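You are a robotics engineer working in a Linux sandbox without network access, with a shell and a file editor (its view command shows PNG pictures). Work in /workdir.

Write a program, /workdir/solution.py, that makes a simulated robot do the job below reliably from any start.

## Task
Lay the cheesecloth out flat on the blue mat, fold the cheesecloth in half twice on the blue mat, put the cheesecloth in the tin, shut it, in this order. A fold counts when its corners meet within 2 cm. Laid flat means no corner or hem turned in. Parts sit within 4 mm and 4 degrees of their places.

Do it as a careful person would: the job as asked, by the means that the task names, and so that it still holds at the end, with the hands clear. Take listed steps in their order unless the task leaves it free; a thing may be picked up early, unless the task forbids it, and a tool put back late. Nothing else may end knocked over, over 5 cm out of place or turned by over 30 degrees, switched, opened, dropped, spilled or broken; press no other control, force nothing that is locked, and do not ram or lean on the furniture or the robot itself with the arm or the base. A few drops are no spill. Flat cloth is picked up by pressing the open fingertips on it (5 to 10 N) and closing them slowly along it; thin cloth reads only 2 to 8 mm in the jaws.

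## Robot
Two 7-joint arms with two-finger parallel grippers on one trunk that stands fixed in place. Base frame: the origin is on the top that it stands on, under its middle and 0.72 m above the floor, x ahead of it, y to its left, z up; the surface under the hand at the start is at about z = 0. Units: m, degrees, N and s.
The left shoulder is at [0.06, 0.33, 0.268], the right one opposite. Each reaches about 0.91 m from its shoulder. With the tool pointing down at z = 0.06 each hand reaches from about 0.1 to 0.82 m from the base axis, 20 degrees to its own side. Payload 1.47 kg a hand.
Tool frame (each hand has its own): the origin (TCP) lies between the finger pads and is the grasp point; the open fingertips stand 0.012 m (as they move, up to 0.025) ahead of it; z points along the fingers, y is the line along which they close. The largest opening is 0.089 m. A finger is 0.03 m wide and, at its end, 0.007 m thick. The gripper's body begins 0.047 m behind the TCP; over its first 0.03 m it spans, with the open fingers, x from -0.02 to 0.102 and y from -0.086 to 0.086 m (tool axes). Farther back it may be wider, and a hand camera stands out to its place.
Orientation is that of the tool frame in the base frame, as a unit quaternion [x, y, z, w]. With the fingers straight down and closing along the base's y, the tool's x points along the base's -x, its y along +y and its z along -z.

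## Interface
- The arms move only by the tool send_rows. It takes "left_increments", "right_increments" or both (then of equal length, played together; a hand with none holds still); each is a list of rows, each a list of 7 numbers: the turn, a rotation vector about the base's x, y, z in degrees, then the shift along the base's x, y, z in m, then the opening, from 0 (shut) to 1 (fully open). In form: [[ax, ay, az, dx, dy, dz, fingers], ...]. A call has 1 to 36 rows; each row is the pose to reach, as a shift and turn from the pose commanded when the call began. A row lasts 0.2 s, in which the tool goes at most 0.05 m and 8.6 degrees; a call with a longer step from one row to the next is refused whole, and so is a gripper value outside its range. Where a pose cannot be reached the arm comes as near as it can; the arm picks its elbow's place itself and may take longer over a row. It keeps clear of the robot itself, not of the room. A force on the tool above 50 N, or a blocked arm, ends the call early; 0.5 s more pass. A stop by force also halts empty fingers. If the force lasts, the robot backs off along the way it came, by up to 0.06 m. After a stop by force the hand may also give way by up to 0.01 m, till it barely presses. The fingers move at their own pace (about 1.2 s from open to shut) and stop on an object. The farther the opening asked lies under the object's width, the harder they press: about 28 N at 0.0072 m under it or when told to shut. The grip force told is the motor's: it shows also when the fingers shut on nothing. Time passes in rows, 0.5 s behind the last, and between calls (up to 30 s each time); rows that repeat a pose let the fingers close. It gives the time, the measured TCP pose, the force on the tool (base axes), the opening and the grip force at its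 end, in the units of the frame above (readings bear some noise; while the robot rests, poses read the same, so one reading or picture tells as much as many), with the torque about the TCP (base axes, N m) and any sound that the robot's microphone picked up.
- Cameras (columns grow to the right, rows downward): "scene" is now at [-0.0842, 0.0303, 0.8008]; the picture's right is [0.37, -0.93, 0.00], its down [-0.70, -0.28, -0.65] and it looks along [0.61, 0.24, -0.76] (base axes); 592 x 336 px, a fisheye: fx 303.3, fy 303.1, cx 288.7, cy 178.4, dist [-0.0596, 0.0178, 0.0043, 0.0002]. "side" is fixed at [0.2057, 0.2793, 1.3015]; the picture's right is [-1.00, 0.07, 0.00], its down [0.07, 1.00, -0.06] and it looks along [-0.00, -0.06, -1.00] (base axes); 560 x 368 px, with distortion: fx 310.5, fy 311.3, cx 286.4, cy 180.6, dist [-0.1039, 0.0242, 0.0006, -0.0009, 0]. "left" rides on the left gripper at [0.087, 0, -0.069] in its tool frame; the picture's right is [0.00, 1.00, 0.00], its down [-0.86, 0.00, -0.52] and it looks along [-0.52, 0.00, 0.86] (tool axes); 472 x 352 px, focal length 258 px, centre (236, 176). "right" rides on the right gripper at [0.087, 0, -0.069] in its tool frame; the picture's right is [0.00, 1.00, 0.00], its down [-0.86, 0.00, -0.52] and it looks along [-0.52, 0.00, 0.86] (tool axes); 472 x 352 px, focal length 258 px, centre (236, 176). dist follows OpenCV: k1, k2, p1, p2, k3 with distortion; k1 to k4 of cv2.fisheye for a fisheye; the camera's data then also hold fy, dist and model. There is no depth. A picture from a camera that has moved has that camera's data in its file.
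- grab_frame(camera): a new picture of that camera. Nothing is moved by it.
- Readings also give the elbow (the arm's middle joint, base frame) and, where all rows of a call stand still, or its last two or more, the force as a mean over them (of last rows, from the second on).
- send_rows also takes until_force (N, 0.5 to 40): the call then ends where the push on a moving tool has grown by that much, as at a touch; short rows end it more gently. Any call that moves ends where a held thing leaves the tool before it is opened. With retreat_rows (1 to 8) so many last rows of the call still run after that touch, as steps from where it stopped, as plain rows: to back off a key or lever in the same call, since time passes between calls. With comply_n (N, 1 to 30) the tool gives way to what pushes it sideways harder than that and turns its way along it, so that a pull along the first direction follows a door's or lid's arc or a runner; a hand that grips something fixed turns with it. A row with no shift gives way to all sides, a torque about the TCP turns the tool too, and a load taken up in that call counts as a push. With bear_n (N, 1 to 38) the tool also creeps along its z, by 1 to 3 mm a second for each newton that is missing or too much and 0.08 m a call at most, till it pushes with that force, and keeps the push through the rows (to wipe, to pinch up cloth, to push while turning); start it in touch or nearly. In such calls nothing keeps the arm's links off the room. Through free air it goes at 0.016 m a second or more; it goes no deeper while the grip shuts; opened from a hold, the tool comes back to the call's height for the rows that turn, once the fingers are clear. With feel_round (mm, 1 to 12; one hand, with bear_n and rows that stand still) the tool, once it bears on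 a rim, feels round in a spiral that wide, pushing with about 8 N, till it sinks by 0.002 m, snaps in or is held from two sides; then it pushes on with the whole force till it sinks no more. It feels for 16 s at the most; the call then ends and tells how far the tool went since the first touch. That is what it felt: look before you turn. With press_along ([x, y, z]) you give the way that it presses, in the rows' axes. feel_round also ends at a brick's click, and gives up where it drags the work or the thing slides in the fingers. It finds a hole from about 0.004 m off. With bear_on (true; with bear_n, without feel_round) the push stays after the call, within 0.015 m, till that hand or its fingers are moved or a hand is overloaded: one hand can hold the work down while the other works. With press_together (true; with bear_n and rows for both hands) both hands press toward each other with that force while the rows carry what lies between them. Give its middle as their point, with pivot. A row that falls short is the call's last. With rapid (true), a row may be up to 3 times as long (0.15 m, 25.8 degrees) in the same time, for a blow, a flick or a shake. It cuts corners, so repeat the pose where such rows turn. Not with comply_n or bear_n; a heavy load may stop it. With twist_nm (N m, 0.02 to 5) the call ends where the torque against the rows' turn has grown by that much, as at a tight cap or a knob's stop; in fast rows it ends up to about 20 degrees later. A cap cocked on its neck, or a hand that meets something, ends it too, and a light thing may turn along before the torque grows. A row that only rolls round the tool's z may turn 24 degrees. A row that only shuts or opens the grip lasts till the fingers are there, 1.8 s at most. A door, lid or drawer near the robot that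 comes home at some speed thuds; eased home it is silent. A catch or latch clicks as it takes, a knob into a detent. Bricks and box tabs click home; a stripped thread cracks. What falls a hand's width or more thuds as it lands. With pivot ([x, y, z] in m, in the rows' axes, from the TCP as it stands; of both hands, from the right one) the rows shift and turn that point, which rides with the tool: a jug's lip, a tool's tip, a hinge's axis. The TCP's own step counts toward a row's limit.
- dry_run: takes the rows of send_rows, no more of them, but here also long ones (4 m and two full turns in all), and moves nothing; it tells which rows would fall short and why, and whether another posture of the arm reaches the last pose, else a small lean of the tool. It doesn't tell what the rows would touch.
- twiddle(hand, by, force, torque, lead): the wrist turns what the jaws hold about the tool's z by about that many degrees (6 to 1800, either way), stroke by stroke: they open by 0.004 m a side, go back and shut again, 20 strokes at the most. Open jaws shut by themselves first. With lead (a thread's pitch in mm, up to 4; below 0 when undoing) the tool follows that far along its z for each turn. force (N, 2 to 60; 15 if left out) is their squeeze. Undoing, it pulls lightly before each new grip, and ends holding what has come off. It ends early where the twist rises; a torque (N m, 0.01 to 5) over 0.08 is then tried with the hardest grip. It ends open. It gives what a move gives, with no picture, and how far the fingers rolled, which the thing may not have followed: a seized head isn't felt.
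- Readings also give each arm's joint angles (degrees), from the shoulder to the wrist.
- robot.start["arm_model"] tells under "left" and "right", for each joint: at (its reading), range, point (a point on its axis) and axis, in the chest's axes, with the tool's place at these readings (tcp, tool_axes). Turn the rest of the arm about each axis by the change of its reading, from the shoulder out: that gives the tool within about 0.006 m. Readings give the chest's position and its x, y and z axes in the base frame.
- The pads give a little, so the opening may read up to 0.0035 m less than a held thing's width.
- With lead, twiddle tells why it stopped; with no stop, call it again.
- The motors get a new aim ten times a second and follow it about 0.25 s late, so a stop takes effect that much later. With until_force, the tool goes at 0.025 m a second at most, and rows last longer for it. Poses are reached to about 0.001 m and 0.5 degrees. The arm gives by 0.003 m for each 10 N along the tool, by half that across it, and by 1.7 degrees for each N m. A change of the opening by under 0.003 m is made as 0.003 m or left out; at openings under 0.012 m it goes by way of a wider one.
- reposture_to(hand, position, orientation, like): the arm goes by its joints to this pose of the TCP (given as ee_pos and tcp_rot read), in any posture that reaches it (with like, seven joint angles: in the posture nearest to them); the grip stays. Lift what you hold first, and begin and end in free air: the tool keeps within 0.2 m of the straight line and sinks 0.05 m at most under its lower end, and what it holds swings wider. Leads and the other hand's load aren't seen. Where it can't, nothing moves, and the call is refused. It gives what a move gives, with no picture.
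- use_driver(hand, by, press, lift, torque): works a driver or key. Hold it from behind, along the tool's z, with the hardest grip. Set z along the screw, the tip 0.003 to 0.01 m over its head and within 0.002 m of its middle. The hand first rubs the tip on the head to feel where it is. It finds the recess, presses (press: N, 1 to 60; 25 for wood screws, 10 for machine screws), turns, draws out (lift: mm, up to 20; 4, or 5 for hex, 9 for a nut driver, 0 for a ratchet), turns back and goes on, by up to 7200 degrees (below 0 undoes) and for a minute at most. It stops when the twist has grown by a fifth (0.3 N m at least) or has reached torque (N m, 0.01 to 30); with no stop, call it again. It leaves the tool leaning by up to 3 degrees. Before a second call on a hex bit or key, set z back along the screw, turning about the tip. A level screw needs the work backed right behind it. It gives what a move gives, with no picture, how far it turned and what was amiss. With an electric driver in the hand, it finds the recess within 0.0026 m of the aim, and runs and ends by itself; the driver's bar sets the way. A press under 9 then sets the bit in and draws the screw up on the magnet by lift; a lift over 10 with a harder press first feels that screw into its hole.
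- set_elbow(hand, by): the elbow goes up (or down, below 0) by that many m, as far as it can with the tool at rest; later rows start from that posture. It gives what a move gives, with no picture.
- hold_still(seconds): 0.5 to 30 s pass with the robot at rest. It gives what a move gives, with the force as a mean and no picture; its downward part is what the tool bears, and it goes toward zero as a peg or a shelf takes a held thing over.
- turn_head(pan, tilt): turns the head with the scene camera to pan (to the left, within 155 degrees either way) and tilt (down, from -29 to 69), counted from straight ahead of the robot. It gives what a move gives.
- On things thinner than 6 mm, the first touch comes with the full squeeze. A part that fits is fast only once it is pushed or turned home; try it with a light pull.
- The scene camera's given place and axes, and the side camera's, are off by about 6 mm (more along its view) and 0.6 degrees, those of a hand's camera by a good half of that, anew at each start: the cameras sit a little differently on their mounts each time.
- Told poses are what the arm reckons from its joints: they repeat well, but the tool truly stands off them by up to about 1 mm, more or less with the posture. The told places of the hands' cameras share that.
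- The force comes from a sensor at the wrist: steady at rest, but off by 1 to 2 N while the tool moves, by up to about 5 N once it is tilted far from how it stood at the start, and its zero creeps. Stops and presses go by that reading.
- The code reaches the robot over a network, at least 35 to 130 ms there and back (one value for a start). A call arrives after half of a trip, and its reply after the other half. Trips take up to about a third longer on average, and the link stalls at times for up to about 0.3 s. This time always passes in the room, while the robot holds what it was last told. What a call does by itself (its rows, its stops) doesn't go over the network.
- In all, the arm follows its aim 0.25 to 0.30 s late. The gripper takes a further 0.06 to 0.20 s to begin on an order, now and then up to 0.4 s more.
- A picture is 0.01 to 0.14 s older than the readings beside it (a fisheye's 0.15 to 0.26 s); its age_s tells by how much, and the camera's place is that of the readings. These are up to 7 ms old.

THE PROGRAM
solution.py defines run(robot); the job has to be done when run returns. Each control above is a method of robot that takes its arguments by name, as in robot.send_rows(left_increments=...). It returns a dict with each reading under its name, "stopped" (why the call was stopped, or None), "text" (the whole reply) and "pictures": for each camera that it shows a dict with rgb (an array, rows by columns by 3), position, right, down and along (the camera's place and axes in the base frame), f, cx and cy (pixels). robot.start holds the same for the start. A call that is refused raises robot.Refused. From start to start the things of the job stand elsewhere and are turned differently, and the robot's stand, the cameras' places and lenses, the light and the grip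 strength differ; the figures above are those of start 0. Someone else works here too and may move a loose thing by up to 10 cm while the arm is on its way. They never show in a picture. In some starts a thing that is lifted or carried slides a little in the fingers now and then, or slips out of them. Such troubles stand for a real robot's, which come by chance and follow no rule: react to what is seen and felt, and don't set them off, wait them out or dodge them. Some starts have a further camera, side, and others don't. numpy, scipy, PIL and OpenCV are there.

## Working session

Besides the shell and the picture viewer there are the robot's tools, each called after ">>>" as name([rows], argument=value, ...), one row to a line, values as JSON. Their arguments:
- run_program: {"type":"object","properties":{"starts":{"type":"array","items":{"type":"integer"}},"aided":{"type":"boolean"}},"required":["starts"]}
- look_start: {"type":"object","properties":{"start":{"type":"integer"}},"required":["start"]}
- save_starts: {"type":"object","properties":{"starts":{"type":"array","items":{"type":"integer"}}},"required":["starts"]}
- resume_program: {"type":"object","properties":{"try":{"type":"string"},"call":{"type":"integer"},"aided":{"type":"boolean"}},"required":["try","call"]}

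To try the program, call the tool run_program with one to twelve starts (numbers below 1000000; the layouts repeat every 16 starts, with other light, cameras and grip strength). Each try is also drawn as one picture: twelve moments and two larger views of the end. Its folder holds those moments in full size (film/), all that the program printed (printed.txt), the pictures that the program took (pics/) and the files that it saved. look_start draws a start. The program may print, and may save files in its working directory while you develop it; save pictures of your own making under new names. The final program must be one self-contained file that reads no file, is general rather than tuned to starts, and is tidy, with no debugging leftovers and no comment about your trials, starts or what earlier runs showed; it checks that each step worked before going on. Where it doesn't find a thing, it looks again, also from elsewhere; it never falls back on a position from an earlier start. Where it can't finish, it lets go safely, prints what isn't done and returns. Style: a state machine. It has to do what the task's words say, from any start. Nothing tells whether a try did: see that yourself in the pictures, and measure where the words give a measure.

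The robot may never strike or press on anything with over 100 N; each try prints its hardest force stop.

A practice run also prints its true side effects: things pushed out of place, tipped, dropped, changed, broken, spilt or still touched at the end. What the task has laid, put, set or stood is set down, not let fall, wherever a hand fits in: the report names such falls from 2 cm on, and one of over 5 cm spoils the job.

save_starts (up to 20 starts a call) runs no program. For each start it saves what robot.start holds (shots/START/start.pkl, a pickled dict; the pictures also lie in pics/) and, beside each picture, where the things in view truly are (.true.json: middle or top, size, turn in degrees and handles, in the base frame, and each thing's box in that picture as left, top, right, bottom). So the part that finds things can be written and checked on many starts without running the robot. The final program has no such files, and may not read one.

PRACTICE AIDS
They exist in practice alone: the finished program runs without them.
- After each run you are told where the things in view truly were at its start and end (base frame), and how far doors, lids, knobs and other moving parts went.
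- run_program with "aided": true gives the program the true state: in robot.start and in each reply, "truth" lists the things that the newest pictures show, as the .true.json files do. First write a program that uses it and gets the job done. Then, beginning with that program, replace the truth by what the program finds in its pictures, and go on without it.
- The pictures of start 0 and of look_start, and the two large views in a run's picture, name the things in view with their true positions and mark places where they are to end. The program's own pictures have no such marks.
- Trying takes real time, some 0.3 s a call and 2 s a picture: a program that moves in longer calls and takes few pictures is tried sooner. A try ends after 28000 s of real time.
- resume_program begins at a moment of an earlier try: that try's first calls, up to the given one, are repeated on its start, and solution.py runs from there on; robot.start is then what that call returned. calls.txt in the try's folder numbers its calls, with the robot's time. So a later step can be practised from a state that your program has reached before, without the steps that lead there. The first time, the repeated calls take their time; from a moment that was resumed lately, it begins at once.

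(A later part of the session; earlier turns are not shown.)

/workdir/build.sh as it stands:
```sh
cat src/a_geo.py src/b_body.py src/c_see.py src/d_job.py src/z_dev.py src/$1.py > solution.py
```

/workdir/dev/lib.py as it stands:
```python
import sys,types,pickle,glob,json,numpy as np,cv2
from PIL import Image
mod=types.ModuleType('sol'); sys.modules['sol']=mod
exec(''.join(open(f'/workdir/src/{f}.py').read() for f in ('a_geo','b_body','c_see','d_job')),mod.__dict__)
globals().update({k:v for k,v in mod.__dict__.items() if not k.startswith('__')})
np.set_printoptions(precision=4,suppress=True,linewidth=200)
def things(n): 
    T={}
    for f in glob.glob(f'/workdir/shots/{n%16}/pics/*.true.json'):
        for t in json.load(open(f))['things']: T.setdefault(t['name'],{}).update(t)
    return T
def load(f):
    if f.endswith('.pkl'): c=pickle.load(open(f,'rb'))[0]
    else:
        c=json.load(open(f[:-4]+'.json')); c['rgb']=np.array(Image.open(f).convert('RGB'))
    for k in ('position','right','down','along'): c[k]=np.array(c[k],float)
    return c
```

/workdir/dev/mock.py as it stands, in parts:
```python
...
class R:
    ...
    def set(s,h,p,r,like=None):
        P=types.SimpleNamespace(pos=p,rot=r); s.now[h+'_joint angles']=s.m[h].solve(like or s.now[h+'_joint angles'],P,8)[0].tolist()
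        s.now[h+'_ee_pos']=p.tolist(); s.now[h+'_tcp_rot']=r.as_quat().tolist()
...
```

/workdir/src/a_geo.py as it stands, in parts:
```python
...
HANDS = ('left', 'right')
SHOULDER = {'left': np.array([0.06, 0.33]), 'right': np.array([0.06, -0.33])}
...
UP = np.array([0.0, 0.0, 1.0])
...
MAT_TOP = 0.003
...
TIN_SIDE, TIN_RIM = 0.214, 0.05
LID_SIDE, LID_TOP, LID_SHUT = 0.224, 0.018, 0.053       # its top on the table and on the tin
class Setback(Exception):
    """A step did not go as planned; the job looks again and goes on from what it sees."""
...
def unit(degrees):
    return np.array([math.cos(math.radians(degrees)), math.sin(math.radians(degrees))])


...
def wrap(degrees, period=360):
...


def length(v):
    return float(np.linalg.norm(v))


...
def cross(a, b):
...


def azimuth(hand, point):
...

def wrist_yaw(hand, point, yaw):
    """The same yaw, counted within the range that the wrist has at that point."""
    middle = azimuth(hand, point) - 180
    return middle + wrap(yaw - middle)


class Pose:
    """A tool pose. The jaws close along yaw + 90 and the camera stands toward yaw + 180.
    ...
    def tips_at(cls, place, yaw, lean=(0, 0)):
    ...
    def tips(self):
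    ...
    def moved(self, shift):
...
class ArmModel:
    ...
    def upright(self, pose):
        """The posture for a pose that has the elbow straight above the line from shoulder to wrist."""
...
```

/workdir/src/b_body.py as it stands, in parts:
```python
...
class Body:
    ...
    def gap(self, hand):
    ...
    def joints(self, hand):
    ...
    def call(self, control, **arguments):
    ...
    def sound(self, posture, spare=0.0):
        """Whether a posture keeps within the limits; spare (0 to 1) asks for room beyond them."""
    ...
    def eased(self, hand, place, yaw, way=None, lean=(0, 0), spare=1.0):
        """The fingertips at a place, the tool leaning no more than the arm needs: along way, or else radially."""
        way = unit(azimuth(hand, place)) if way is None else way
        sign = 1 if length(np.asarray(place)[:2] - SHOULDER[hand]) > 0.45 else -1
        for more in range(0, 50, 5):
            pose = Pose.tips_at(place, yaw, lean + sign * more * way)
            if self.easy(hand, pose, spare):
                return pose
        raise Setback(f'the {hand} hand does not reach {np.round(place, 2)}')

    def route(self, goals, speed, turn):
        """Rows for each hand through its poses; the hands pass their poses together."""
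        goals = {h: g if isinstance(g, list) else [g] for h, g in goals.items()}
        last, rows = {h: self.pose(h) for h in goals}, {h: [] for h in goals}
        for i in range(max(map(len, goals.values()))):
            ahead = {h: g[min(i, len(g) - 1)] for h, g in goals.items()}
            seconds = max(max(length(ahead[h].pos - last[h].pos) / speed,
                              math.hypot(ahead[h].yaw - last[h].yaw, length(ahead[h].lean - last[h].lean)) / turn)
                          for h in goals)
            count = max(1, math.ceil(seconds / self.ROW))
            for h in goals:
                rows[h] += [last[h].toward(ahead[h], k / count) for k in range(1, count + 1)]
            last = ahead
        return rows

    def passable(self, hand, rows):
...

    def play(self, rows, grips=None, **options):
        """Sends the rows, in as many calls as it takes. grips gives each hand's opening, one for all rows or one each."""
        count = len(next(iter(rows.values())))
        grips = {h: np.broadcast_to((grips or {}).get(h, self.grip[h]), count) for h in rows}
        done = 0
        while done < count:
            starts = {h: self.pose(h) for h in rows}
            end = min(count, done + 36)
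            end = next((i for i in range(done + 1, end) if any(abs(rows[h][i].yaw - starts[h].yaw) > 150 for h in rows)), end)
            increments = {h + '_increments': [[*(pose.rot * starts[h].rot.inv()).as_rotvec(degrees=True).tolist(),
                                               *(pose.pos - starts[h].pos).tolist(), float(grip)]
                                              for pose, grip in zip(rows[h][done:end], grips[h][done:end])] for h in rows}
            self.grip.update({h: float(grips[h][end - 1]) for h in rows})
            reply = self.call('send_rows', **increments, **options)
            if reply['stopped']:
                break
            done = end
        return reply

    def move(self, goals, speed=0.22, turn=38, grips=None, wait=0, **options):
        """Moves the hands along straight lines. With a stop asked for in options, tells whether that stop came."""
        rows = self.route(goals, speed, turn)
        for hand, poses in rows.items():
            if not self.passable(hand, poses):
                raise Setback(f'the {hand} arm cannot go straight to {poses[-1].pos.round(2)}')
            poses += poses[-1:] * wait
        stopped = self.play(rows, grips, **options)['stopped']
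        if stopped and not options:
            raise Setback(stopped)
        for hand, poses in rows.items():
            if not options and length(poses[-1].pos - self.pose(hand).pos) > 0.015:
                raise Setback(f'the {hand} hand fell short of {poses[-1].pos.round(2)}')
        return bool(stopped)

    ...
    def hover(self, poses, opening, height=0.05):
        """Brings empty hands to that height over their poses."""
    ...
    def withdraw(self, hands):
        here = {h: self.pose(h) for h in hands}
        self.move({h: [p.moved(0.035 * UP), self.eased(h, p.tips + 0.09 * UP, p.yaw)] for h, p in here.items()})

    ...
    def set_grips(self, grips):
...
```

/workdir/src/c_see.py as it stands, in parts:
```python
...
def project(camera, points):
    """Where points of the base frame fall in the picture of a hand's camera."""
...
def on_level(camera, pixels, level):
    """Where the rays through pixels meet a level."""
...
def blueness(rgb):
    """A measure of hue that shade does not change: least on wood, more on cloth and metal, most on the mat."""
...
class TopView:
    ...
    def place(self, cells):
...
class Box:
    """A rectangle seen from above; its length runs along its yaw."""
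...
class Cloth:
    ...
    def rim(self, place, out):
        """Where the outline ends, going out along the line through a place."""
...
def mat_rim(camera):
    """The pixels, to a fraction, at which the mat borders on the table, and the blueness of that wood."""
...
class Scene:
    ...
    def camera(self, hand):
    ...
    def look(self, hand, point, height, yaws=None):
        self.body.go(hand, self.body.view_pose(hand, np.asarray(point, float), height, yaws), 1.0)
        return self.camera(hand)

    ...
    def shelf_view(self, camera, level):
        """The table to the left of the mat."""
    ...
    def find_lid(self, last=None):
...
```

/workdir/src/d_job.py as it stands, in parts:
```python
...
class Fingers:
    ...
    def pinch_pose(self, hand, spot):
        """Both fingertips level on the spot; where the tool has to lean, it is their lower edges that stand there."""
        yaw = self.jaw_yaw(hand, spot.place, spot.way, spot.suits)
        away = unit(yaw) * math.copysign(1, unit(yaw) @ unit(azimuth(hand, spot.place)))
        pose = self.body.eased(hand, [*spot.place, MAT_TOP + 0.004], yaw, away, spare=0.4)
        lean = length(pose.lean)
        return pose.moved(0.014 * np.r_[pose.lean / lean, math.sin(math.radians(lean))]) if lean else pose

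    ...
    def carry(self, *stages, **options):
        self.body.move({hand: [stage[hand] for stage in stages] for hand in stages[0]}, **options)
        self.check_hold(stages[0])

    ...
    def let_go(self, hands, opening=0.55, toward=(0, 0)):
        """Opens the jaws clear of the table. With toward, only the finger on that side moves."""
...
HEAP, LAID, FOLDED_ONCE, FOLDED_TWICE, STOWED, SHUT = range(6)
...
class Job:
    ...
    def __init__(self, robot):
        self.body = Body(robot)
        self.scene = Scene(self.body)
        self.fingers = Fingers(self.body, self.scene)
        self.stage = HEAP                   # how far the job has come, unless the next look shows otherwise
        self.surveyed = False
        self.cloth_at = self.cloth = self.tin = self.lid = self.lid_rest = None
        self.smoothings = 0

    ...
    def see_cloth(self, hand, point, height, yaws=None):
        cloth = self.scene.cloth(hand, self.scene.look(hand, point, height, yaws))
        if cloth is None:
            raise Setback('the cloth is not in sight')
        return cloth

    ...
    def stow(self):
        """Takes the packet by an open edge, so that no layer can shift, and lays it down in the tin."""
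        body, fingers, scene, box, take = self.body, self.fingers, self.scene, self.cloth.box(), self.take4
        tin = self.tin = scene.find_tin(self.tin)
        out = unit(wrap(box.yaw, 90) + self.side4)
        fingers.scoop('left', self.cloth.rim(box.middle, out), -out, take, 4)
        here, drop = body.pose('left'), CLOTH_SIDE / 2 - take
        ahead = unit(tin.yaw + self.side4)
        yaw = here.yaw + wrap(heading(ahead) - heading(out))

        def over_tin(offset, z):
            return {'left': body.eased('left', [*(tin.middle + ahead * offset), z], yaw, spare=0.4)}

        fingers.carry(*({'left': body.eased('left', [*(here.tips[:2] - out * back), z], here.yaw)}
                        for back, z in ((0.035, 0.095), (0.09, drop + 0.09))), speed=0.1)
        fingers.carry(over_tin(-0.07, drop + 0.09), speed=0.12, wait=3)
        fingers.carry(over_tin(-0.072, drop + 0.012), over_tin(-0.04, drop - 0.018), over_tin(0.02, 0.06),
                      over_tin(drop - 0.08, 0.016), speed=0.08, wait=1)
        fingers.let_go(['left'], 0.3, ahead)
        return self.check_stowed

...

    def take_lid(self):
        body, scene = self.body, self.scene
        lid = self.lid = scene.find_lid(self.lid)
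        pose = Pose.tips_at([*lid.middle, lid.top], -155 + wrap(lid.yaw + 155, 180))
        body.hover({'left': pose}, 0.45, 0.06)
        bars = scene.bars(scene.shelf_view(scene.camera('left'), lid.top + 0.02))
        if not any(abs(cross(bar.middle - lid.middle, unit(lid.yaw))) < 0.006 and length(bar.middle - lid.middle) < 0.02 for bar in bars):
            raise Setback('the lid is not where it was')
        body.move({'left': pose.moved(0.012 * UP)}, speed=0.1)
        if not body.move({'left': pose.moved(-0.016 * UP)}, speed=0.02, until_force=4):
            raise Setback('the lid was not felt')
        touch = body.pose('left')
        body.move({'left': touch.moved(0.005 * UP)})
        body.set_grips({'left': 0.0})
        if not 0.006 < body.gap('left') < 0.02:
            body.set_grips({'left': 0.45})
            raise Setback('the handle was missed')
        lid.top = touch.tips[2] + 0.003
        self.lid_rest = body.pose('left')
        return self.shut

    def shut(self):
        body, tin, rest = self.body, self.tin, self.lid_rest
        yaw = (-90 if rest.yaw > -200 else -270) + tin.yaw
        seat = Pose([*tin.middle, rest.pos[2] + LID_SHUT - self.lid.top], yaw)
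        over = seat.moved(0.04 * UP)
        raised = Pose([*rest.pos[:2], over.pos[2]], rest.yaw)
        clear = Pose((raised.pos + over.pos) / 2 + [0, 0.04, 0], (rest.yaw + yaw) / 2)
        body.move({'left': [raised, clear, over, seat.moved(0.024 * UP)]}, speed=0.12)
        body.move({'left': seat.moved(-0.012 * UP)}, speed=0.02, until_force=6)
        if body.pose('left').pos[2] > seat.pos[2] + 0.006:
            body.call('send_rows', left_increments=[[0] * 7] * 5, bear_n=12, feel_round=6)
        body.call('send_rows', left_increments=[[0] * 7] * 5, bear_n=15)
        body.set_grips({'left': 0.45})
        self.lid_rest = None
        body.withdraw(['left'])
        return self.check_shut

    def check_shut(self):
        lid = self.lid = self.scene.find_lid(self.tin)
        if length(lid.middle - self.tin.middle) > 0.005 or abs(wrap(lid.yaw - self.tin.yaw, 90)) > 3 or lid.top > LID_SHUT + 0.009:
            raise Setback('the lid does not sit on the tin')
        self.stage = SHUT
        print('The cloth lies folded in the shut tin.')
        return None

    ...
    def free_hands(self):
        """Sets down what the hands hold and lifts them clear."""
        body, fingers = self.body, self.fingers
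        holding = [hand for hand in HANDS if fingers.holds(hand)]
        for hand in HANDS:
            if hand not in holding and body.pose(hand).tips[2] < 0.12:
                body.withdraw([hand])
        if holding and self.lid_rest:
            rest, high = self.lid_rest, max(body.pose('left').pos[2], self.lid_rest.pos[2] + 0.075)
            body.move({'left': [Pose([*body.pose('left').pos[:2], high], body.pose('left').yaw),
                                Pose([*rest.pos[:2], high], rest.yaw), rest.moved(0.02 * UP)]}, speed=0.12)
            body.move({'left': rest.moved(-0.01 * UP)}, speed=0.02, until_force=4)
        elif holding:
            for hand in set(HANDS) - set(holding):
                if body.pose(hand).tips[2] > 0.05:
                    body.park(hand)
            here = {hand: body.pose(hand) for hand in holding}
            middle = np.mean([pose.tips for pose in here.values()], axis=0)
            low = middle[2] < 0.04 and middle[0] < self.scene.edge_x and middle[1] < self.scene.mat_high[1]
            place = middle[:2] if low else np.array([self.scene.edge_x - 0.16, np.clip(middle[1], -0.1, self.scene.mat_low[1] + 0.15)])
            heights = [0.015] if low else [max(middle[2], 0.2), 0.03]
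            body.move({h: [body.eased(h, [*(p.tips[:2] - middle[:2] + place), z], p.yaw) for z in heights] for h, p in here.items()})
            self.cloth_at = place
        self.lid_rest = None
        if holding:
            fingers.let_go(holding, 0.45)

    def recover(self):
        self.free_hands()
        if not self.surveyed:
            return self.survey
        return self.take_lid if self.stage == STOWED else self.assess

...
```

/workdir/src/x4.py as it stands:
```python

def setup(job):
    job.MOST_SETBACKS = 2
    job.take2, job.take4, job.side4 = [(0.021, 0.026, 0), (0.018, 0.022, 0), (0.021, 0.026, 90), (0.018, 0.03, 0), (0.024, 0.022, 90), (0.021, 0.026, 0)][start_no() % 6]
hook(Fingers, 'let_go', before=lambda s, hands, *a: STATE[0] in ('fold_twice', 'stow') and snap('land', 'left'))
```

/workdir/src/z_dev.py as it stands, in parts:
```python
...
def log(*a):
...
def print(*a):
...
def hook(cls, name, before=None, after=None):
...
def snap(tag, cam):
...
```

```bash
cd /workdir && python3 - <<'EOF'
import re
p='src/b_body.py'; s=open(p).read()
s=s.replace('''        way = unit(azimuth(hand, place)) if way is None else way
        sign = 1 if length(np.asarray(place)[:2] - SHOULDER[hand]) > 0.45 else -1
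        for more in range(0, 50, 5):
            pose = Pose.tips_at(place, yaw, lean + sign * more * way)
''','''        for more in range(0, 50, 5):
            pose = Pose.tips_at(place, yaw, lean + more * relief(hand, place, way))
''')
s=s.replace('''            count = max(1, math.ceil(seconds / self.ROW))''','''            count = max(1, math.ceil(seconds / self.ROW - 0.01))''')
s=s.replace('''    def play(self, rows''','''    def relieved(self, hand, rows):
        """The same path of the fingertips, the tool leaning by as much more as the arm needs to pass."""
        rise = np.minimum(1, 3 * np.arange(1, len(rows) + 1) / len(rows))
        for more in range(0, 35, 5):
            for shares in (np.minimum(rise, np.r_[rise[-2::-1], 0]), rise):
                leaning = [Pose.tips_at(pose.tips, pose.yaw, pose.lean + more * share * relief(hand, pose.tips))
                           for pose, share in zip(rows, shares)]
                if self.passable(hand, leaning):
                    return leaning
        return rows

    def play(self, rows''')
s=s.replace('''    def move(self, goals, speed=0.22, turn=38, grips=None, wait=0, **options):
        """Moves the hands along straight lines. With a stop asked for in options, tells whether that stop came."""
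        rows = self.route(goals, speed, turn)
''','''    def move(self, goals, speed=0.22, turn=38, grips=None, wait=0, may_lean=False, **options):
        """Moves the hands along straight lines. With a stop asked for in options, tells whether that stop came."""
        rows = self.route(goals, speed, turn)
        if may_lean:
            rows = self.route({h: self.relieved(h, poses) for h, poses in rows.items()}, min(0.24, 1.5 * speed), turn)
''')
s=s.replace('''self.eased(h, p.tips + 0.09 * UP, p.yaw)] for h, p in here.items()})''','''self.eased(h, p.tips + 0.09 * UP, p.yaw)] for h, p in here.items()}, may_lean=True)''')
open(p,'w').write(s)
p='src/a_geo.py'; s=open(p).read()
s=s.replace('''def wrist_yaw(''','''def relief(hand, point, way=None):
    """The lean that eases the arm: fingertips inward at a point near the shoulder, outward at a far one.
    With way, the lean keeps to that line."""
    outward = unit(azimuth(hand, point))
    if way is not None:
        outward = way * math.copysign(1, way @ outward)
    return outward if length(np.asarray(point)[:2] - SHOULDER[hand]) > 0.45 else -outward


def wrist_yaw(''')
open(p,'w').write(s)
p='src/d_job.py'; s=open(p).read()
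s=s.replace('''        away = unit(yaw) * math.copysign(1, unit(yaw) @ unit(azimuth(hand, spot.place)))
        pose = self.body.eased(hand, [*spot.place, MAT_TOP + 0.004], yaw, away, spare=0.4)''','''        pose = self.body.eased(hand, [*spot.place, MAT_TOP + 0.004], yaw, unit(yaw), spare=0.4)''')
s=s.replace('''for hand in stages[0]}, **options)''','''for hand in stages[0]}, may_lean=True, **options)''')
a=s.index('    def take_lid(self):'); b=s.index('    def check_shut(self):')
s=s[:a]+'''    def take_lid(self):
        """Feels down to the lid astride its handle and grips that."""
        body, scene = self.body, self.scene
        lid = self.lid = scene.find_lid(self.lid)
        yaw = -155 + wrap(lid.yaw + 155, 180)
        pose = body.eased('left', [*lid.middle, lid.top], yaw, unit(yaw), spare=0.1)
        body.hover({'left': pose}, 0.45, 0.06)
        bars = scene.bars(scene.shelf_view(scene.camera('left'), lid.top + 0.02))
        if not any(abs(cross(bar.middle - lid.middle, unit(lid.yaw))) < 0.006 and length(bar.middle - lid.middle) < 0.02 for bar in bars):
            raise Setback('the lid is not where it was')
        body.move({'left': pose.moved(0.012 * UP)}, speed=0.1)
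        if not body.move({'left': pose.moved(-0.016 * UP)}, speed=0.02, until_force=4):
            raise Setback('the lid was not felt')
        body.move({'left': body.pose('left').moved(0.005 * UP)})
        body.set_grips({'left': 0.0})
        if not 0.006 < body.gap('left') < 0.02:
            body.set_grips({'left': 0.45})
            raise Setback('the handle was missed')
        if length(lid.middle - self.tin.middle) > TIN_SIDE:
            lid.top = LID_TOP
            self.lid_place = Box(lid.middle, yaw, LID_SIDE, LID_SIDE, LID_TOP)
        self.lid_hold = body.pose('left').tips[2] - lid.top, pose.lean @ unit(yaw)
        return self.shut

    def lid_pose(self, middle, yaw, top):
        """The pose that has the held lid level at that place."""
        above, lean = self.lid_hold
        return Pose.tips_at([*middle, top + above], yaw, unit(yaw) * lean)

    def carry_lid(self, middle, yaw, top):
        """Takes the lid over the tin's rim to a place and lowers it till it touches."""
        body, here, high = self.body, self.body.pose('left'), LID_SHUT + 0.04
        between = (here.tips[:2] + middle) / 2 + [0, 0.12 * length(here.tips[:2] - middle)]
        body.move({'left': [self.lid_pose(here.tips[:2], here.yaw, high), self.lid_pose(between, (here.yaw + yaw) / 2, high),
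                            self.lid_pose(middle, yaw, high), self.lid_pose(middle, yaw, top + 0.024)]}, speed=0.12)
        if body.gap('left') < 0.006:
            raise Setback('the lid has slipped out')
        body.move({'left': self.lid_pose(middle, yaw, top - 0.008)}, speed=0.02, until_force=6)

    def let_lid_go(self):
        self.body.set_grips({'left': 0.45})
        self.lid_hold = None
        self.body.withdraw(['left'])

    def shut(self):
        body, tin = self.body, self.tin
        yaw = (-90 if body.pose('left').yaw > -200 else -270) + tin.yaw
        self.carry_lid(tin.middle, yaw, LID_SHUT)
        seated = self.lid_pose(tin.middle, yaw, LID_SHUT + 0.006).pos[2]
        if body.pose('left').pos[2] > seated:
            body.call('send_rows', left_increments=[[0] * 7] * 5, bear_n=12, feel_round=8)
        body.call('send_rows', left_increments=[[0] * 7] * 5, bear_n=15)
        if body.pose('left').pos[2] > seated:
            raise Setback('the lid does not go down on the tin')
        self.let_lid_go()
        return self.check_shut

'''+s[b:]
a=s.index('        if holding and self.lid_rest:'); b=s.index('            for hand in set(HANDS) - set(holding):')
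s=s[:a]+'''        if self.lid_hold:
            if holding:
                self.carry_lid(self.lid_place.middle, self.lid_place.yaw, LID_TOP)
                self.lid = self.lid_place
            self.let_lid_go()
        elif holding:
'''+s[b:]
s=s.replace('''            body.move({h: [body.eased(h, [*(p.tips[:2] - middle[:2] + place), z], p.yaw) for z in heights] for h, p in here.items()})
            self.cloth_at = place
        self.lid_rest = None
        if holding:
            fingers.let_go(holding, 0.45)
''','''            body.move({h: [body.eased(h, [*(p.tips[:2] - middle[:2] + place), z], p.yaw) for z in heights] for h, p in here.items()},
                      may_lean=True)
            self.cloth_at = place
            fingers.let_go(holding, 0.45)
''')
s=s.replace("self.tin = self.lid = self.lid_rest = None","self.tin = self.lid = self.lid_place = None\n        self.lid_hold = None                # while the lid is held: the fingertips' height over it and the tool's lean")
s=s.replace('''        return self.take_lid if self.stage == STOWED else self.assess''','''        if self.stage < STOWED:
            return self.assess
        covered = self.lid is not None and length(self.lid.middle - self.tin.middle) < TIN_SIDE
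        return self.take_lid if covered else self.check_stowed''')
s=s.replace('''        fingers.carry(over_tin(-0.07, drop + 0.09), speed=0.12, wait=3)
''','''        fingers.carry(over_tin(-0.07, drop + 0.09), speed=0.12, wait=3)
        scene.camera('left')
''')
open(p,'w').write(s)
EOF
cat >> src/x4.py <<'EOF'
hook(Job, 'carry_lid', before=lambda s, *a: snap('lidheld', 'left'), after=lambda s, r, *a: (log('     lid touch', s.body.pose('left').tips, s.lid_hold), snap('lidon', 'left')))
hook(Job, 'let_lid_go', before=lambda s, *a: log('     lid let go', s.body.pose('left').tips))
EOF
sh build.sh x4 && export OMP_NUM_THREADS=1 && (echo 1 2 6 9 13 14 | tr ' ' '\n' | xargs -P2 -I{} sh -c 'python3 dev/mock.py {} 2>&1 | tail -5 | tr "\n" " " | sed "s/^/{}: /"; echo')
```

```text
1: The cloth lies folded in the shut tin. ['check_shut'] 16 
2: The cloth lies folded in the shut tin. ['check_shut'] 16 
9: The cloth lies folded in the shut tin. ['check_shut'] 16 
6: The cloth lies folded in the shut tin. ['check_shut'] 18 
14: The cloth lies folded in the shut tin. ['check_shut'] 14 
13: take_lid: the left arm cannot go straight to [0.04 0.56 0.11] The cloth lies folded in the shut tin. ['check_shut'] 17 
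```

```bash
cd /workdir && grep -m1 -B4 "recover" /tmp/mock_start13/moves.txt | cut -c1-230; grep -A6 "check_stowed" /tmp/mock_start13/moves.txt | tail -12 | cut -c1-230; sed -n '/def go/,/def withdraw/p' src/b_body.py
```

```text
177.3 +0.1 grab_frame picture<camera<check_stowed
179.3 +2.0 send_rows move<go<look<search<find_lid | l [0.0452 0.5579 0.2667] -90 [ 0. 15.] g88.7 J[-55, -76, -20, 156, -27, 85, 26] F[0.0, 0.0, 0.0]
179.4 +0.1 grab_frame picture<camera<look<search<find_lid<take_lid
181.4 +2.0 send_rows move<go<look<search<find_tin | l [0.3519 0.5563 0.286 ] -90 [ 0. -0.] g88.7 J[-37, -21, 0, 124, 0, 77, 52] F[0.0, 0.0, 0.0]
181.5 +0.1 grab_frame picture<camera<look<search<find_tin<check_stowed
181.6 +0.1 grab_frame picture<camera<check_stowed
184.6 +3.0 reposture_to go<look<search<find_lid<take_lid | l [0.0439 0.5502 0.2667] -90 [ 0. 15.] g88.7 J[-96, -71, 0, 158, 2, 78, -6] F[0.0, 0.0, 0.0]
184.7 +0.1 grab_frame picture<camera<look<search<find_lid<take_lid
186.5 +1.8 send_rows move<hover<take_lid | l [0.0438 0.5632 0.0802] -132 [-0.  0.] g39.9 J[-85, -40, -11, 172, -10, 48, -39] F[0.0, 0.0, 0.0]
186.6 +0.1 grab_frame picture<camera<take_lid
187.8 +1.2 send_rows move<take_lid | l [0.0438 0.5632 0.0322] -132 [0. 0.] g39.9 J[-85, -28, -12, 175, -11, 33, -39] F[0.0, 0.0, 0.0]
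189.2 +1.4 send_rows move<take_lid | l [0.0438 0.5632 0.0162] -132 [0. 0.] g39.9 J[-85, -23, -13, 176, -11, 27, -39] F[0.0, 0.0, 0.0]
    def go(self, hand, pose, grip=None):
        """Takes an empty hand to a pose, from free air to free air."""
        here = self.pose(hand)
        posture = self.model[hand].upright(pose)
        if not self.sound(posture):
            raise Setback(f'the {hand} hand does not reach {pose.pos.round(2)}')
        near = length(pose.pos - here.pos) < 0.35 and abs(pose.yaw - here.yaw) < 70 and abs(self.joints(hand)[2]) < 25
        if near and self.passable(hand, self.route({hand: pose}, 0.22, 38)[hand]):
            self.move({hand: pose}, grips=None if grip is None else {hand: grip})
            return
        self.call('reposture_to', hand=hand, position=pose.pos.tolist(), orientation=pose.rot.as_quat().tolist(),
                  like=posture[0].tolist())
        if grip is not None and abs(grip - self.grip[hand]) > 0.05:
            self.set_grips({hand: grip})

    def hover(self, poses, opening, height=0.05):
        """Brings empty hands to that height over their poses."""
        for hand, pose in poses.items():
            here = self.pose(hand)
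            if abs(pose.yaw - here.yaw) > 60 or length(pose.pos - here.pos) > 0.35 or abs(self.joints(hand)[2]) > 25:
                self.go(hand, self.eased(hand, pose.tips + (height + 0.04) * UP, pose.yaw))
        self.move({h: pose.moved(height * UP) for h, pose in poses.items()}, grips=dict.fromkeys(poses, opening))

    def withdraw(self, hands):
```

```bash
cd /workdir && python3 - <<'EOF'
p='src/b_body.py'; s=open(p).read()
a=s.index('    def go(self'); b=s.index('    def withdraw(self')
s=s[:a]+'''    def direct(self, hand, poses):
        """Whether the hand had best go through the poses in straight lines, rather than take a new posture."""
        here = self.pose(hand)
        return (length(poses[0].pos - here.pos) < 0.35 and abs(poses[0].yaw - here.yaw) < 65 and abs(self.joints(hand)[2]) < 25
                and self.passable(hand, self.route({hand: poses}, 0.22, 38)[hand]))

    def reposture(self, hand, pose):
        posture = self.model[hand].upright(pose)
        if not self.sound(posture):
            raise Setback(f'the {hand} hand does not reach {pose.pos.round(2)}')
        self.call('reposture_to', hand=hand, position=pose.pos.tolist(), orientation=pose.rot.as_quat().tolist(),
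                  like=posture[0].tolist())

    def go(self, hand, pose):
        """Takes an empty hand to a pose, from free air to free air, and opens it."""
        if self.direct(hand, [pose]):
            self.move({hand: pose}, grips={hand: 1.0})
            return
        self.reposture(hand, pose)
        if self.grip[hand] < 0.95:
            self.set_grips({hand: 1.0})

    def hover(self, poses, opening, height=0.05):
        """Brings empty hands to that height over their poses."""
        for hand, pose in poses.items():
            if not self.direct(hand, [pose.moved(height * UP), pose]):
                self.reposture(hand, self.eased(hand, pose.tips + (height + 0.04) * UP, pose.yaw))
        self.move({h: pose.moved(height * UP) for h, pose in poses.items()}, grips=dict.fromkeys(poses, opening))

'''+s[b:]
open(p,'w').write(s)
p='src/c_see.py'; s=open(p).read()
s=s.replace("height, yaws), 1.0)","height, yaws))")
open(p,'w').write(s)
EOF
grep -n "\.go(" src/*.py | grep -v x[123]; sh build.sh x4 && export OMP_NUM_THREADS=1 && (seq 0 15 | xargs -P2 -I{} sh -c 'python3 dev/mock.py {} 2>&1 | tail -5 | tr "\n" " " | sed "s/^/{}: /"; echo')
```

```text
src/b_body.py:164:            self.go(hand, pose)
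src/c_see.py:297:        self.body.go(hand, self.body.view_pose(hand, np.asarray(point, float), height, yaws))
0: The cloth lies folded in the shut tin. ['check_shut'] 13 
1: The cloth lies folded in the shut tin. ['check_shut'] 14 
2: The cloth lies folded in the shut tin. ['check_shut'] 14 
3: The cloth lies folded in the shut tin. ['check_shut'] 16 
4: The cloth lies folded in the shut tin. ['check_shut'] 15 
5: The cloth lies folded in the shut tin. ['check_shut'] 17 
6: The cloth lies folded in the shut tin. ['check_shut'] 17 
7: The cloth lies folded in the shut tin. ['check_shut'] 14 
9: The cloth lies folded in the shut tin. ['check_shut'] 14 
8: The cloth lies folded in the shut tin. ['check_shut'] 16 
11: The cloth lies folded in the shut tin. ['check_shut'] 16 
10: The cloth lies folded in the shut tin. ['check_shut'] 17 
13: The cloth lies folded in the shut tin. ['check_shut'] 13 
12: The cloth lies folded in the shut tin. ['check_shut'] 16 
14: The cloth lies folded in the shut tin. ['check_shut'] 13 
15: The cloth lies folded in the shut tin. ['check_shut'] 14 
```

>>> run_program(starts=[6,1,2,3,4,5], aided=true)

```text
start 6: the program ran to its end; ended at 120 s after 62 calls; force stops 0; side effects: none; picture: runs/013_start6/film.png
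truly, at the start (base frame, m): cheesecloth middle [0.391, -0.155, 0.019], its own corners [[0.297, -0.158, 0.002], [0.332, -0.068, 0.001], [0.385, -0.034, 0.001], [0.516, -0.242, 0.001]], 36% lying open; blue mat top [0.325, 0.2, 0.003], turned 90.0 degrees; tin top [0.402, 0.54, 0.004], turned 90.0 degrees; tin lid middle [0.097, 0.535, 0.02], turned 104.0 degrees
truly, at the end (base frame, m): cheesecloth middle [0.347, 0.178, 0.004], its own corners [[0.202, 0.324, 0.007], [0.494, 0.323, 0.006], [0.491, 0.03, 0.009], [0.201, 0.033, 0.004]], 98% lying open; blue mat top [0.325, 0.2, 0.003], turned 90.0 degrees; tin top [0.402, 0.54, 0.004], turned 90.0 degrees; tin lid middle [0.097, 0.535, 0.02], turned 104.0 degrees; tin middle [0.402, 0.54, 0.025], turned 90.0 degrees
fold_once: reposture_to was refused: it found no way there; nothing moved
fold_once: reposture_to was refused: it found no way there; nothing moved
Not done: fold it once, fold it again, put it in the tin, shut the tin
['give_up'] 354

start 1: the program ran to its end; ended at 144 s after 70 calls; force stops 0; side effects: none; picture: runs/013_start1/film.png
truly, at the start (base frame, m): cheesecloth middle [0.208, -0.137, 0.018], its own corners [[0.127, -0.19, 0.001], [0.116, -0.099, 0.001], [0.158, -0.024, 0.002], [0.363, -0.167, 0.001]], 37% lying open; blue mat top [0.225, 0.25, 0.003], turned 90.0 degrees; tin top [0.302, 0.59, 0.004], turned 90.0 degrees; tin lid middle [0.007, 0.719, 0.02], turned -37.0 degrees; tin middle [0.302, 0.59, 0.025], turned 90.0 degrees
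truly, at the end (base frame, m): cheesecloth middle [0.282, 0.216, 0.004], its own corners [[0.146, 0.373, 0.005], [0.44, 0.351, 0.001], [0.412, 0.06, 0.016], [0.124, 0.08, 0.004]], 100% lying open; blue mat top [0.225, 0.25, 0.003], turned 90.0 degrees; tin top [0.302, 0.59, 0.004], turned 90.0 degrees; tin lid middle [0.007, 0.719, 0.02], turned -37.0 degrees; tin middle [0.302, 0.59, 0.025], turned 90.0 degrees
smooth: the left hand fell short of [0.15 0.36 0.04]
recover: the left hand fell short of [0.17 0.37 0.17]
Not done: fold it once, fold it again, put it in the tin, shut the tin
['give_up'] 397

start 2: the program ran to its end; ended at 26 s after 17 calls; force stops 0; side effects: none; picture: runs/013_start2/film.png
truly, at the start (base frame, m): cheesecloth middle [0.231, -0.187, 0.016], its own corners [[0.134, -0.193, 0.004], [0.153, -0.105, 0.001], [0.207, -0.071, 0.001], [0.358, -0.258, 0.002]], 36% lying open; blue mat top [0.275, 0.25, 0.003], turned 90.0 degrees; tin top [0.352, 0.59, 0.004], turned 90.0 degrees; tin lid middle [0.025, 0.634, 0.02], turned 78.0 degrees; tin middle [0.352, 0.59, 0.025], turned 90.0 degrees
truly, at the end (base frame, m): cheesecloth middle [0.231, -0.187, 0.016], its own corners [[0.134, -0.193, 0.004], [0.153, -0.105, 0.001], [0.207, -0.071, 0.001], [0.358, -0.258, 0.002]], 36% lying open; blue mat top [0.275, 0.25, 0.003], turned 90.0 degrees; tin top [0.352, 0.59, 0.004], turned 90.0 degrees; tin lid middle [0.025, 0.634, 0.02], turned 78.0 degrees; tin middle [0.352, 0.59, 0.025], turned 90.0 degrees
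survey: the mat is not in sight
survey: the mat is not in sight
Not done: lay the cloth out flat, fold it once, fold it again, put it in the tin, shut the tin
['give_up'] 40

start 3: the program ran to its end; ended at 25 s after 17 calls; force stops 0; side effects: none; picture: runs/013_start3/film.png
truly, at the start (base frame, m): cheesecloth middle [0.307, -0.122, 0.019], its own corners [[0.234, -0.184, 0.001], [0.236, -0.085, 0.001], [0.239, -0.028, 0.008], [0.46, -0.141, 0.002]], 37% lying open; blue mat top [0.275, 0.25, 0.003], turned 90.0 degrees; tin top [0.352, 0.59, 0.004], turned 90.0 degrees; tin lid middle [0.002, 0.628, 0.02], turned 73.0 degrees; tin middle [0.352, 0.59, 0.025], turned 90.0 degrees
truly, at the end (base frame, m): cheesecloth middle [0.307, -0.122, 0.019], its own corners [[0.234, -0.184, 0.001], [0.236, -0.085, 0.001], [0.239, -0.028, 0.008], [0.46, -0.141, 0.002]], 37% lying open; blue mat top [0.275, 0.25, 0.003], turned 90.0 degrees; tin top [0.352, 0.59, 0.004], turned 90.0 degrees; tin lid middle [0.002, 0.628, 0.02], turned 73.0 degrees; tin middle [0.352, 0.59, 0.025], turned 90.0 degrees
survey: the mat is not in sight
survey: the mat is not in sight
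Not done: lay the cloth out flat, fold it once, fold it again, put it in the tin, shut the tin
['give_up'] 38

start 4: the program ran to its end; ended at 26 s after 17 calls; force stops 0; side effects: none; picture: runs/013_start4/film.png
truly, at the start (base frame, m): cheesecloth middle [0.307, -0.13, 0.018], its own corners [[0.217, -0.14, 0.001], [0.213, -0.053, 0.001], [0.297, -0.02, 0.001], [0.443, -0.204, 0.001]], 36% lying open; blue mat top [0.325, 0.25, 0.003], turned 90.0 degrees; tin top [0.402, 0.59, 0.004], turned 90.0 degrees; tin lid middle [-0.012, 0.582, 0.02], turned 94.0 degrees; tin middle [0.402, 0.59, 0.025], turned 90.0 degrees
truly, at the end (base frame, m): cheesecloth middle [0.307, -0.13, 0.018], its own corners [[0.217, -0.14, 0.001], [0.213, -0.053, 0.001], [0.297, -0.02, 0.001], [0.443, -0.204, 0.001]], 36% lying open; blue mat top [0.325, 0.25, 0.003], turned 90.0 degrees; tin top [0.402, 0.59, 0.004], turned 90.0 degrees; tin lid middle [-0.012, 0.582, 0.02], turned 94.0 degrees; tin middle [0.402, 0.59, 0.025], turned 90.0 degrees
survey: the mat is not in sight
survey: the mat is not in sight
Not done: lay the cloth out flat, fold it once, fold it again, put it in the tin, shut the tin
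['give_up'] 39

start 5: the program ran to its end; ended at 21 s after 17 calls; force stops 0; side effects: none; picture: runs/013_start5/film.png
truly, at the start (base frame, m): cheesecloth middle [0.374, -0.121, 0.015], its own corners [[0.289, -0.142, 0.009], [0.271, -0.061, 0.001], [0.341, -0.014, 0.001], [0.516, -0.133, 0.012]], 34% lying open; blue mat top [0.325, 0.25, 0.003], turned 90.0 degrees; tin top [0.402, 0.59, 0.004], turned 90.0 degrees; tin lid middle [0.088, 0.622, 0.02], turned 164.0 degrees
truly, at the end (base frame, m): cheesecloth middle [0.374, -0.121, 0.015], its own corners [[0.289, -0.142, 0.009], [0.271, -0.061, 0.001], [0.341, -0.014, 0.001], [0.516, -0.133, 0.012]], 34% lying open; blue mat top [0.325, 0.25, 0.003], turned 90.0 degrees; tin top [0.402, 0.59, 0.004], turned 90.0 degrees; tin lid middle [0.088, 0.622, 0.02], turned 164.0 degrees; tin middle [0.402, 0.59, 0.025], turned 90.0 degrees
survey: the mat is not in sight
survey: the mat is not in sight
Not done: lay the cloth out flat, fold it once, fold it again, put it in the tin, shut the tin
['give_up'] 33
```

```bash
cd /workdir && cat runs/013_start6/log.txt | cut -c1-220; tail -6 runs/013_start6/moves.txt | cut -c1-330; echo; cat runs/013_start1/log.txt | cut -c1-300 | tail -32; ls runs/013_start2 runs/013_start2/pics; cat dev/mont.py
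```

```text
0.0 == survey (stage 0; call 0)
     calib right (array([ 0.1336, -0.0015]), array([0.5149, 0.3996])) [-3.6  2.4 -3.3] [ 0.07 -0.11 -0.13] wood -0.381 edge None
     calib left (array([ 0.1325, -0.0003]), array([0.5146, 0.4006])) [6.5 0.3 3.2] [-0.5  -0.13 -0.02] wood -0.366 edge 0.5485775360549003
28.8 == assess (stage 0; call 18)
33.4 pic 9 assess own [[0.297, -0.158, 0.002], [0.332, -0.068, 0.001], [0.385, -0.034, 0.001], [0.516, -0.242, 0.001]] open 0.36 top 0.059
     B([ 0.4133 -0.1457] yaw 156.7 0.2530 x 0.1773 top 0.0000) fill 0.692 sight 0.89 sides [0.18  0.166 0.221 0.084]
     C([ 0.3281 -0.0575] ang 84 out 93 run 53,33 sc 0.53)
     C([ 0.3728 -0.0372] ang 87 out 133 run 103,14 sc 0.39)
     C([ 0.2898 -0.1222] ang 109 out -162 run 22,39 sc 0.20)
34.8 pic 10 assess own [[0.297, -0.158, 0.002], [0.332, -0.068, 0.001], [0.385, -0.034, 0.001], [0.516, -0.242, 0.001]] open 0.36 top 0.059
     B([ 0.4144 -0.1459] yaw 157.0 0.2607 x 0.1775 top 0.0000) fill 0.695 sight 1.00 sides [0.183 0.157 0.235 0.082]
     C([ 0.5175 -0.242 ] ang 93 out -40 run 91,91 sc 0.97)
     C([ 0.327  -0.0578] ang 84 out 91 run 61,36 sc 0.42)
     C([ 0.284  -0.1215] ang 112 out -171 run 27,42 sc 0.16)
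34.8 == draw_out (stage 0; call 23)
     pinch {'right': 0.0028}
56.9 == halve (stage 0; call 30)
60.6 pic 11 halve own [[0.405, -0.109, 0.001], [0.359, 0.094, 0.005], [0.452, -0.072, 0.002], [0.376, -0.264, 0.007]] open 0.35 top 0.055
     B([ 0.3614 -0.0281] yaw 106.7 0.2351 x 0.1457 top 0.0000) fill 0.705 sight 0.84 sides [0.101 0.186 0.15  0.185]
     C([0.3578 0.0947] ang 95 out 91 run 109,70 sc 0.91)
     C([ 0.4503 -0.0697] ang 88 out -13 run 57,30 sc 0.85)
     C([0.2835 0.024 ] ang 120 out 162 run 195,109 sc 0.06)
     pinch {'left': 0.0028}
     span 0.368
87.2 == take_side_corner (stage 0; call 42)
89.9 pic 12 take_side_corner own [[0.332, -0.031, 0.012], [0.504, 0.201, 0.004], [0.385, 0.009, 0.004], [0.523, -0.192, 0.001]] open 0.56 top 0.024
     B([ 0.4793 -0.0458] yaw 138.6 0.2812 x 0.1769 top 0.0000) fill 0.721 sight 0.56 sides [0.159 0.174 0.247 0.192]
     C([ 0.3283 -0.0293] ang 92 out -171 run 243,184 sc 0.99)
     C([ 0.5114 -0.1936] ang 65 out -123 run 27,16 sc 0.06)
     pinch {'left': 0.0024}
98.5 == lay (stage 0; call 48)
     span 0.212
114.5 == assess (stage 1; call 55)
118.8 pic 13 assess own [[0.202, 0.324, 0.007], [0.494, 0.323, 0.006], [0.491, 0.03, 0.009], [0.201, 0.033, 0.004]] open 0.98 top 0.015
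     B([0.3467 0.1772] yaw 179.6 0.2991 x 0.2964 top 0.0000) fill 0.978 sight 1.00 sides [0.291 0.289 0.287 0.294]
118.8 == fold_once (stage 1; call 58)
PRINT fold_once: reposture_to was refused: it found no way there; nothing moved
118.8 == recover (stage 1; call 58)
118.8 == assess (stage 1; call 58)
119.9 pic 14 assess own [[0.202, 0.324, 0.007], [0.494, 0.323, 0.006], [0.491, 0.03, 0.009], [0.201, 0.033, 0.004]] open 0.98 top 0.015
     B([0.3462 0.1772] yaw 179.6 0.2982 x 0.2964 top 0.0000) fill 0.980 sight 1.00 sides [0.291 0.289 0.288 0.293]
119.9 == fold_once (stage 1; call 60)
PRINT fold_once: reposture_to was refused: it found no way there; nothing moved
119.9 == give_up (stage 1; call 60)
PRINT Not done: fold it once, fold it again, put it in the tin, shut the tin
PRINT ['give_up'] 354
114.5 +1.2 send_rows move<withdraw<lay | l [0.2141 0.298  0.099 ] -181 [-29.   6.] g39.6 J[31, -26, -20, 158, -7, 76, 18] F[-0.1, 0.3, -0.5] | r [0.2141 0.0519 0.0928] -178 [-0.  0.] g40.0 J[46, -2, 22, 138, 1, 43, 66] F[-0.1, -0.1, 0.1]
116.8 +2.3 send_rows move<go<park<find_cloth<assess | l [0.3806 0.5601 0.1995] -150 [-0.  0.] g88.8 J[14, -20, -46, 131, -16, 64, 8] F[0.2, 0.2, -0.1]
118.8 +2.0 send_rows move<go<look<find_cloth<assess | r [0.3463 0.1744 0.3062] -180 [15. -0.] g88.8 J[48, 15, 22, 84, -20, 77, 73] F[0.6, -0.2, 0.5]
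118.8 +0.0 grab_frame picture<camera<look<find_cloth<assess
119.9 +1.1 send_rows move<go<look<find_cloth<assess | r [0.3397 0.1779 0.3073] -180 [15. -0.] g88.8 J[49, 15, 22, 84, -20, 77, 74] F[0.1, 0.8, 1.2]
119.9 +0.0 grab_frame picture<camera<look<find_cloth<assess

54.3 == halve (stage 0; call 28)
58.2 pic 10 halve own [[0.308, -0.086, 0.001], [0.342, 0.113, 0.005], [0.386, -0.079, 0.001], [0.316, -0.262, 0.007]] open 0.41 top 0.044
     B([ 0.3242 -0.074 ] yaw 88.5 0.3731 x 0.1371 top 0.0000) fill 0.607 sight 0.74 sides [0.07  0.338 0.005 0.35 ]
     C([0.3434 0.1143] ang 95 out 88 run 103,75 sc 0.93)
     C([ 0.3924 -0.0687] ang 140 out 0 run 16,138 sc 0.00)
     pinch {'left': 0.0029}
     span 0.374
86.9 == take_side_corner (stage 0; call 40)
88.9 pic 11 take_side_corner own [[0.231, -0.03, 0.002], [0.402, 0.198, 0.004], [0.3, 0.012, 0.001], [0.424, -0.195, 0.001]] open 0.59 top 0.025
     B([ 0.383  -0.0459] yaw 137.7 0.2831 x 0.1816 top 0.0000) fill 0.718 sight 0.57 sides [0.152 0.18  0.25  0.204]
     C([ 0.2312 -0.0299] ang 92 out -176 run 256,195 sc 0.98)
     C([ 0.4162 -0.1983] ang 69 out -117 run 30,16 sc 0.12)
     pinch {'left': 0.0032}
101.3 == lay (stage 0; call 46)
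     span 0.213
117.6 == assess (stage 1; call 53)
124.9 pic 12 assess own [[0.149, 0.375, 0.006], [0.443, 0.353, 0.001], [0.414, 0.061, 0.015], [0.135, 0.087, 0.004]] open 0.98 top 0.019
     B([0.285  0.2179] yaw 85.5 0.3023 x 0.3002 top 0.0000) fill 0.956 sight 0.99 sides [0.293 0.286 0.283 0.296]
124.9 == smooth (stage 1; call 58)
133.0 == assess (stage 1; call 63)
135.4 pic 13 assess own [[0.146, 0.373, 0.005], [0.44, 0.351, 0.001], [0.412, 0.06, 0.016], [0.124, 0.08, 0.004]] open 1.0 top 0.016
     B([0.2798 0.2174] yaw 175.9 0.3050 x 0.2983 top 0.0000) fill 0.964 sight 0.95 sides [0.294 0.293 0.265 0.292]
135.4 == smooth (stage 1; call 65)
140.9 note ["left hand out of reach, approached as far as the arm can: row 8 (row 8: the arm would meet the robot's body; short by 0.013 m and 2.0 degrees)"]
141.7 note ["left hand out of reach, approached as far as the arm can: row 1 (row 1: the arm would meet the robot's body; short by 0.014 m and 0.0 degrees)"]
PRINT smooth: the left hand fell short of [0.15 0.36 0.04]
141.7 == recover (stage 1; call 68)
142.6 note ["left hand out of reach, approached as far as the arm can: row 1 (row 1: the arm would meet the robot's body; short by 0.029 m and 0.0 degrees)"]
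PRINT recover: the left hand fell short of [0.17 0.37 0.17]
142.6 == give_up (stage 1; call 69)
PRINT Not done: fold it once, fold it again, put it in the tin, shut the tin
PRINT ['give_up'] 397
runs/013_start2:
calls.txt
film
film.png
log.txt
moves.txt
p001_survey_right.pkl
p002_survey_right.pkl
p003_survey_right.pkl
p004_survey_right.pkl
p005_survey_right.pkl
p006_survey_right.pkl
p007_survey_right.pkl
p008_survey_right.pkl
pics
printed.txt
solution.py

runs/013_start2/pics:
000_left.json
000_left.png
000_right.json
000_right.png
000_scene.json
000_scene.png
000_side.json
000_side.png
004_right.json
004_right.png
006_right.json
006_right.png
009_right.json
009_right.png
011_right.json
011_right.png
013_right.json
013_right.png
016_right.json
016_right.png
019_right.json
019_right.png
021_right.json
021_right.png
import sys, glob, pickle
from PIL import Image, ImageDraw
def mont(files, out, cols=3, scale=1.0):
    ims=[]
    for f in files:
        if f.endswith('.pkl'): im=Image.fromarray(pickle.load(open(f,'rb'))[0]['rgb'])
        else: im=Image.open(f).convert('RGB')
        if scale!=1: im=im.resize((int(im.width*scale),int(im.height*scale)),Image.LANCZOS)
        ImageDraw.Draw(im).text((3,3),'/'.join(f.split('/')[-3:]).replace('runs/','').replace('pics/',''),fill=(255,0,0)); ims.append(im)
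    w=max(i.width for i in ims); h=max(i.height for i in ims)
    cols=min(cols,len(ims))
    W=Image.new('RGB',(w*cols,h*((len(ims)+cols-1)//cols)))
    for i,im in enumerate(ims): W.paste(im,((i%cols)*w,(i//cols)*h))
    W.save(out)
if __name__=='__main__':
    mont(sys.argv[4:], sys.argv[1], int(sys.argv[2]), float(sys.argv[3]))
```

```bash
cd /workdir/dev && python3 - <<'EOF'
from lib import *
ims=[]
for n in (2,3,4,5,6,1):
    f=sorted(glob.glob(f'/workdir/runs/013_start{n}/p0*.pkl'))[0]; c=load(f); b=blueness(c['rgb']); rim,w=mat_rim(c)
    im=c['rgb'].copy()
    for p in rim.round().astype(int): im[np.clip(p[1],0,351),np.clip(p[0],0,471)]=(255,0,0)
    m=np.array(things(n)['blue mat']['top']); px=project(c,m).round().astype(int)
    print(n,len(rim),w,'mat blue',np.median(b[px[1]-9:px[1]+9,px[0]-9:px[0]+9]), np.percentile(on_level(c,rim,.003),[1,99],axis=0).round(3).tolist() if len(rim) else None)
    ims.append(im)
Image.fromarray(np.vstack([np.hstack(ims[:3]),np.hstack(ims[3:])])).save('/tmp/a.png')
EOF
```

```text
2 18 -0.4185216426849365 mat blue 0.53564215 [[0.142, 0.05], [0.465, 0.271]]
3 1 -0.44303226470947266 mat blue 0.5004411 [[0.464, 0.256], [0.464, 0.256]]
4 78 -0.37300634384155273 mat blue 0.548131 [[0.132, 0.046], [0.516, 0.449]]
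5 0 -0.44667959213256836 mat blue 0.48110032 None
6 167 -0.3813962936401367 mat blue 0.5587139 [[0.139, -0.003], [0.519, 0.395]]
1 192 -0.2994716167449951 mat blue 0.628474 [[0.037, 0.049], [0.42, 0.451]]
```

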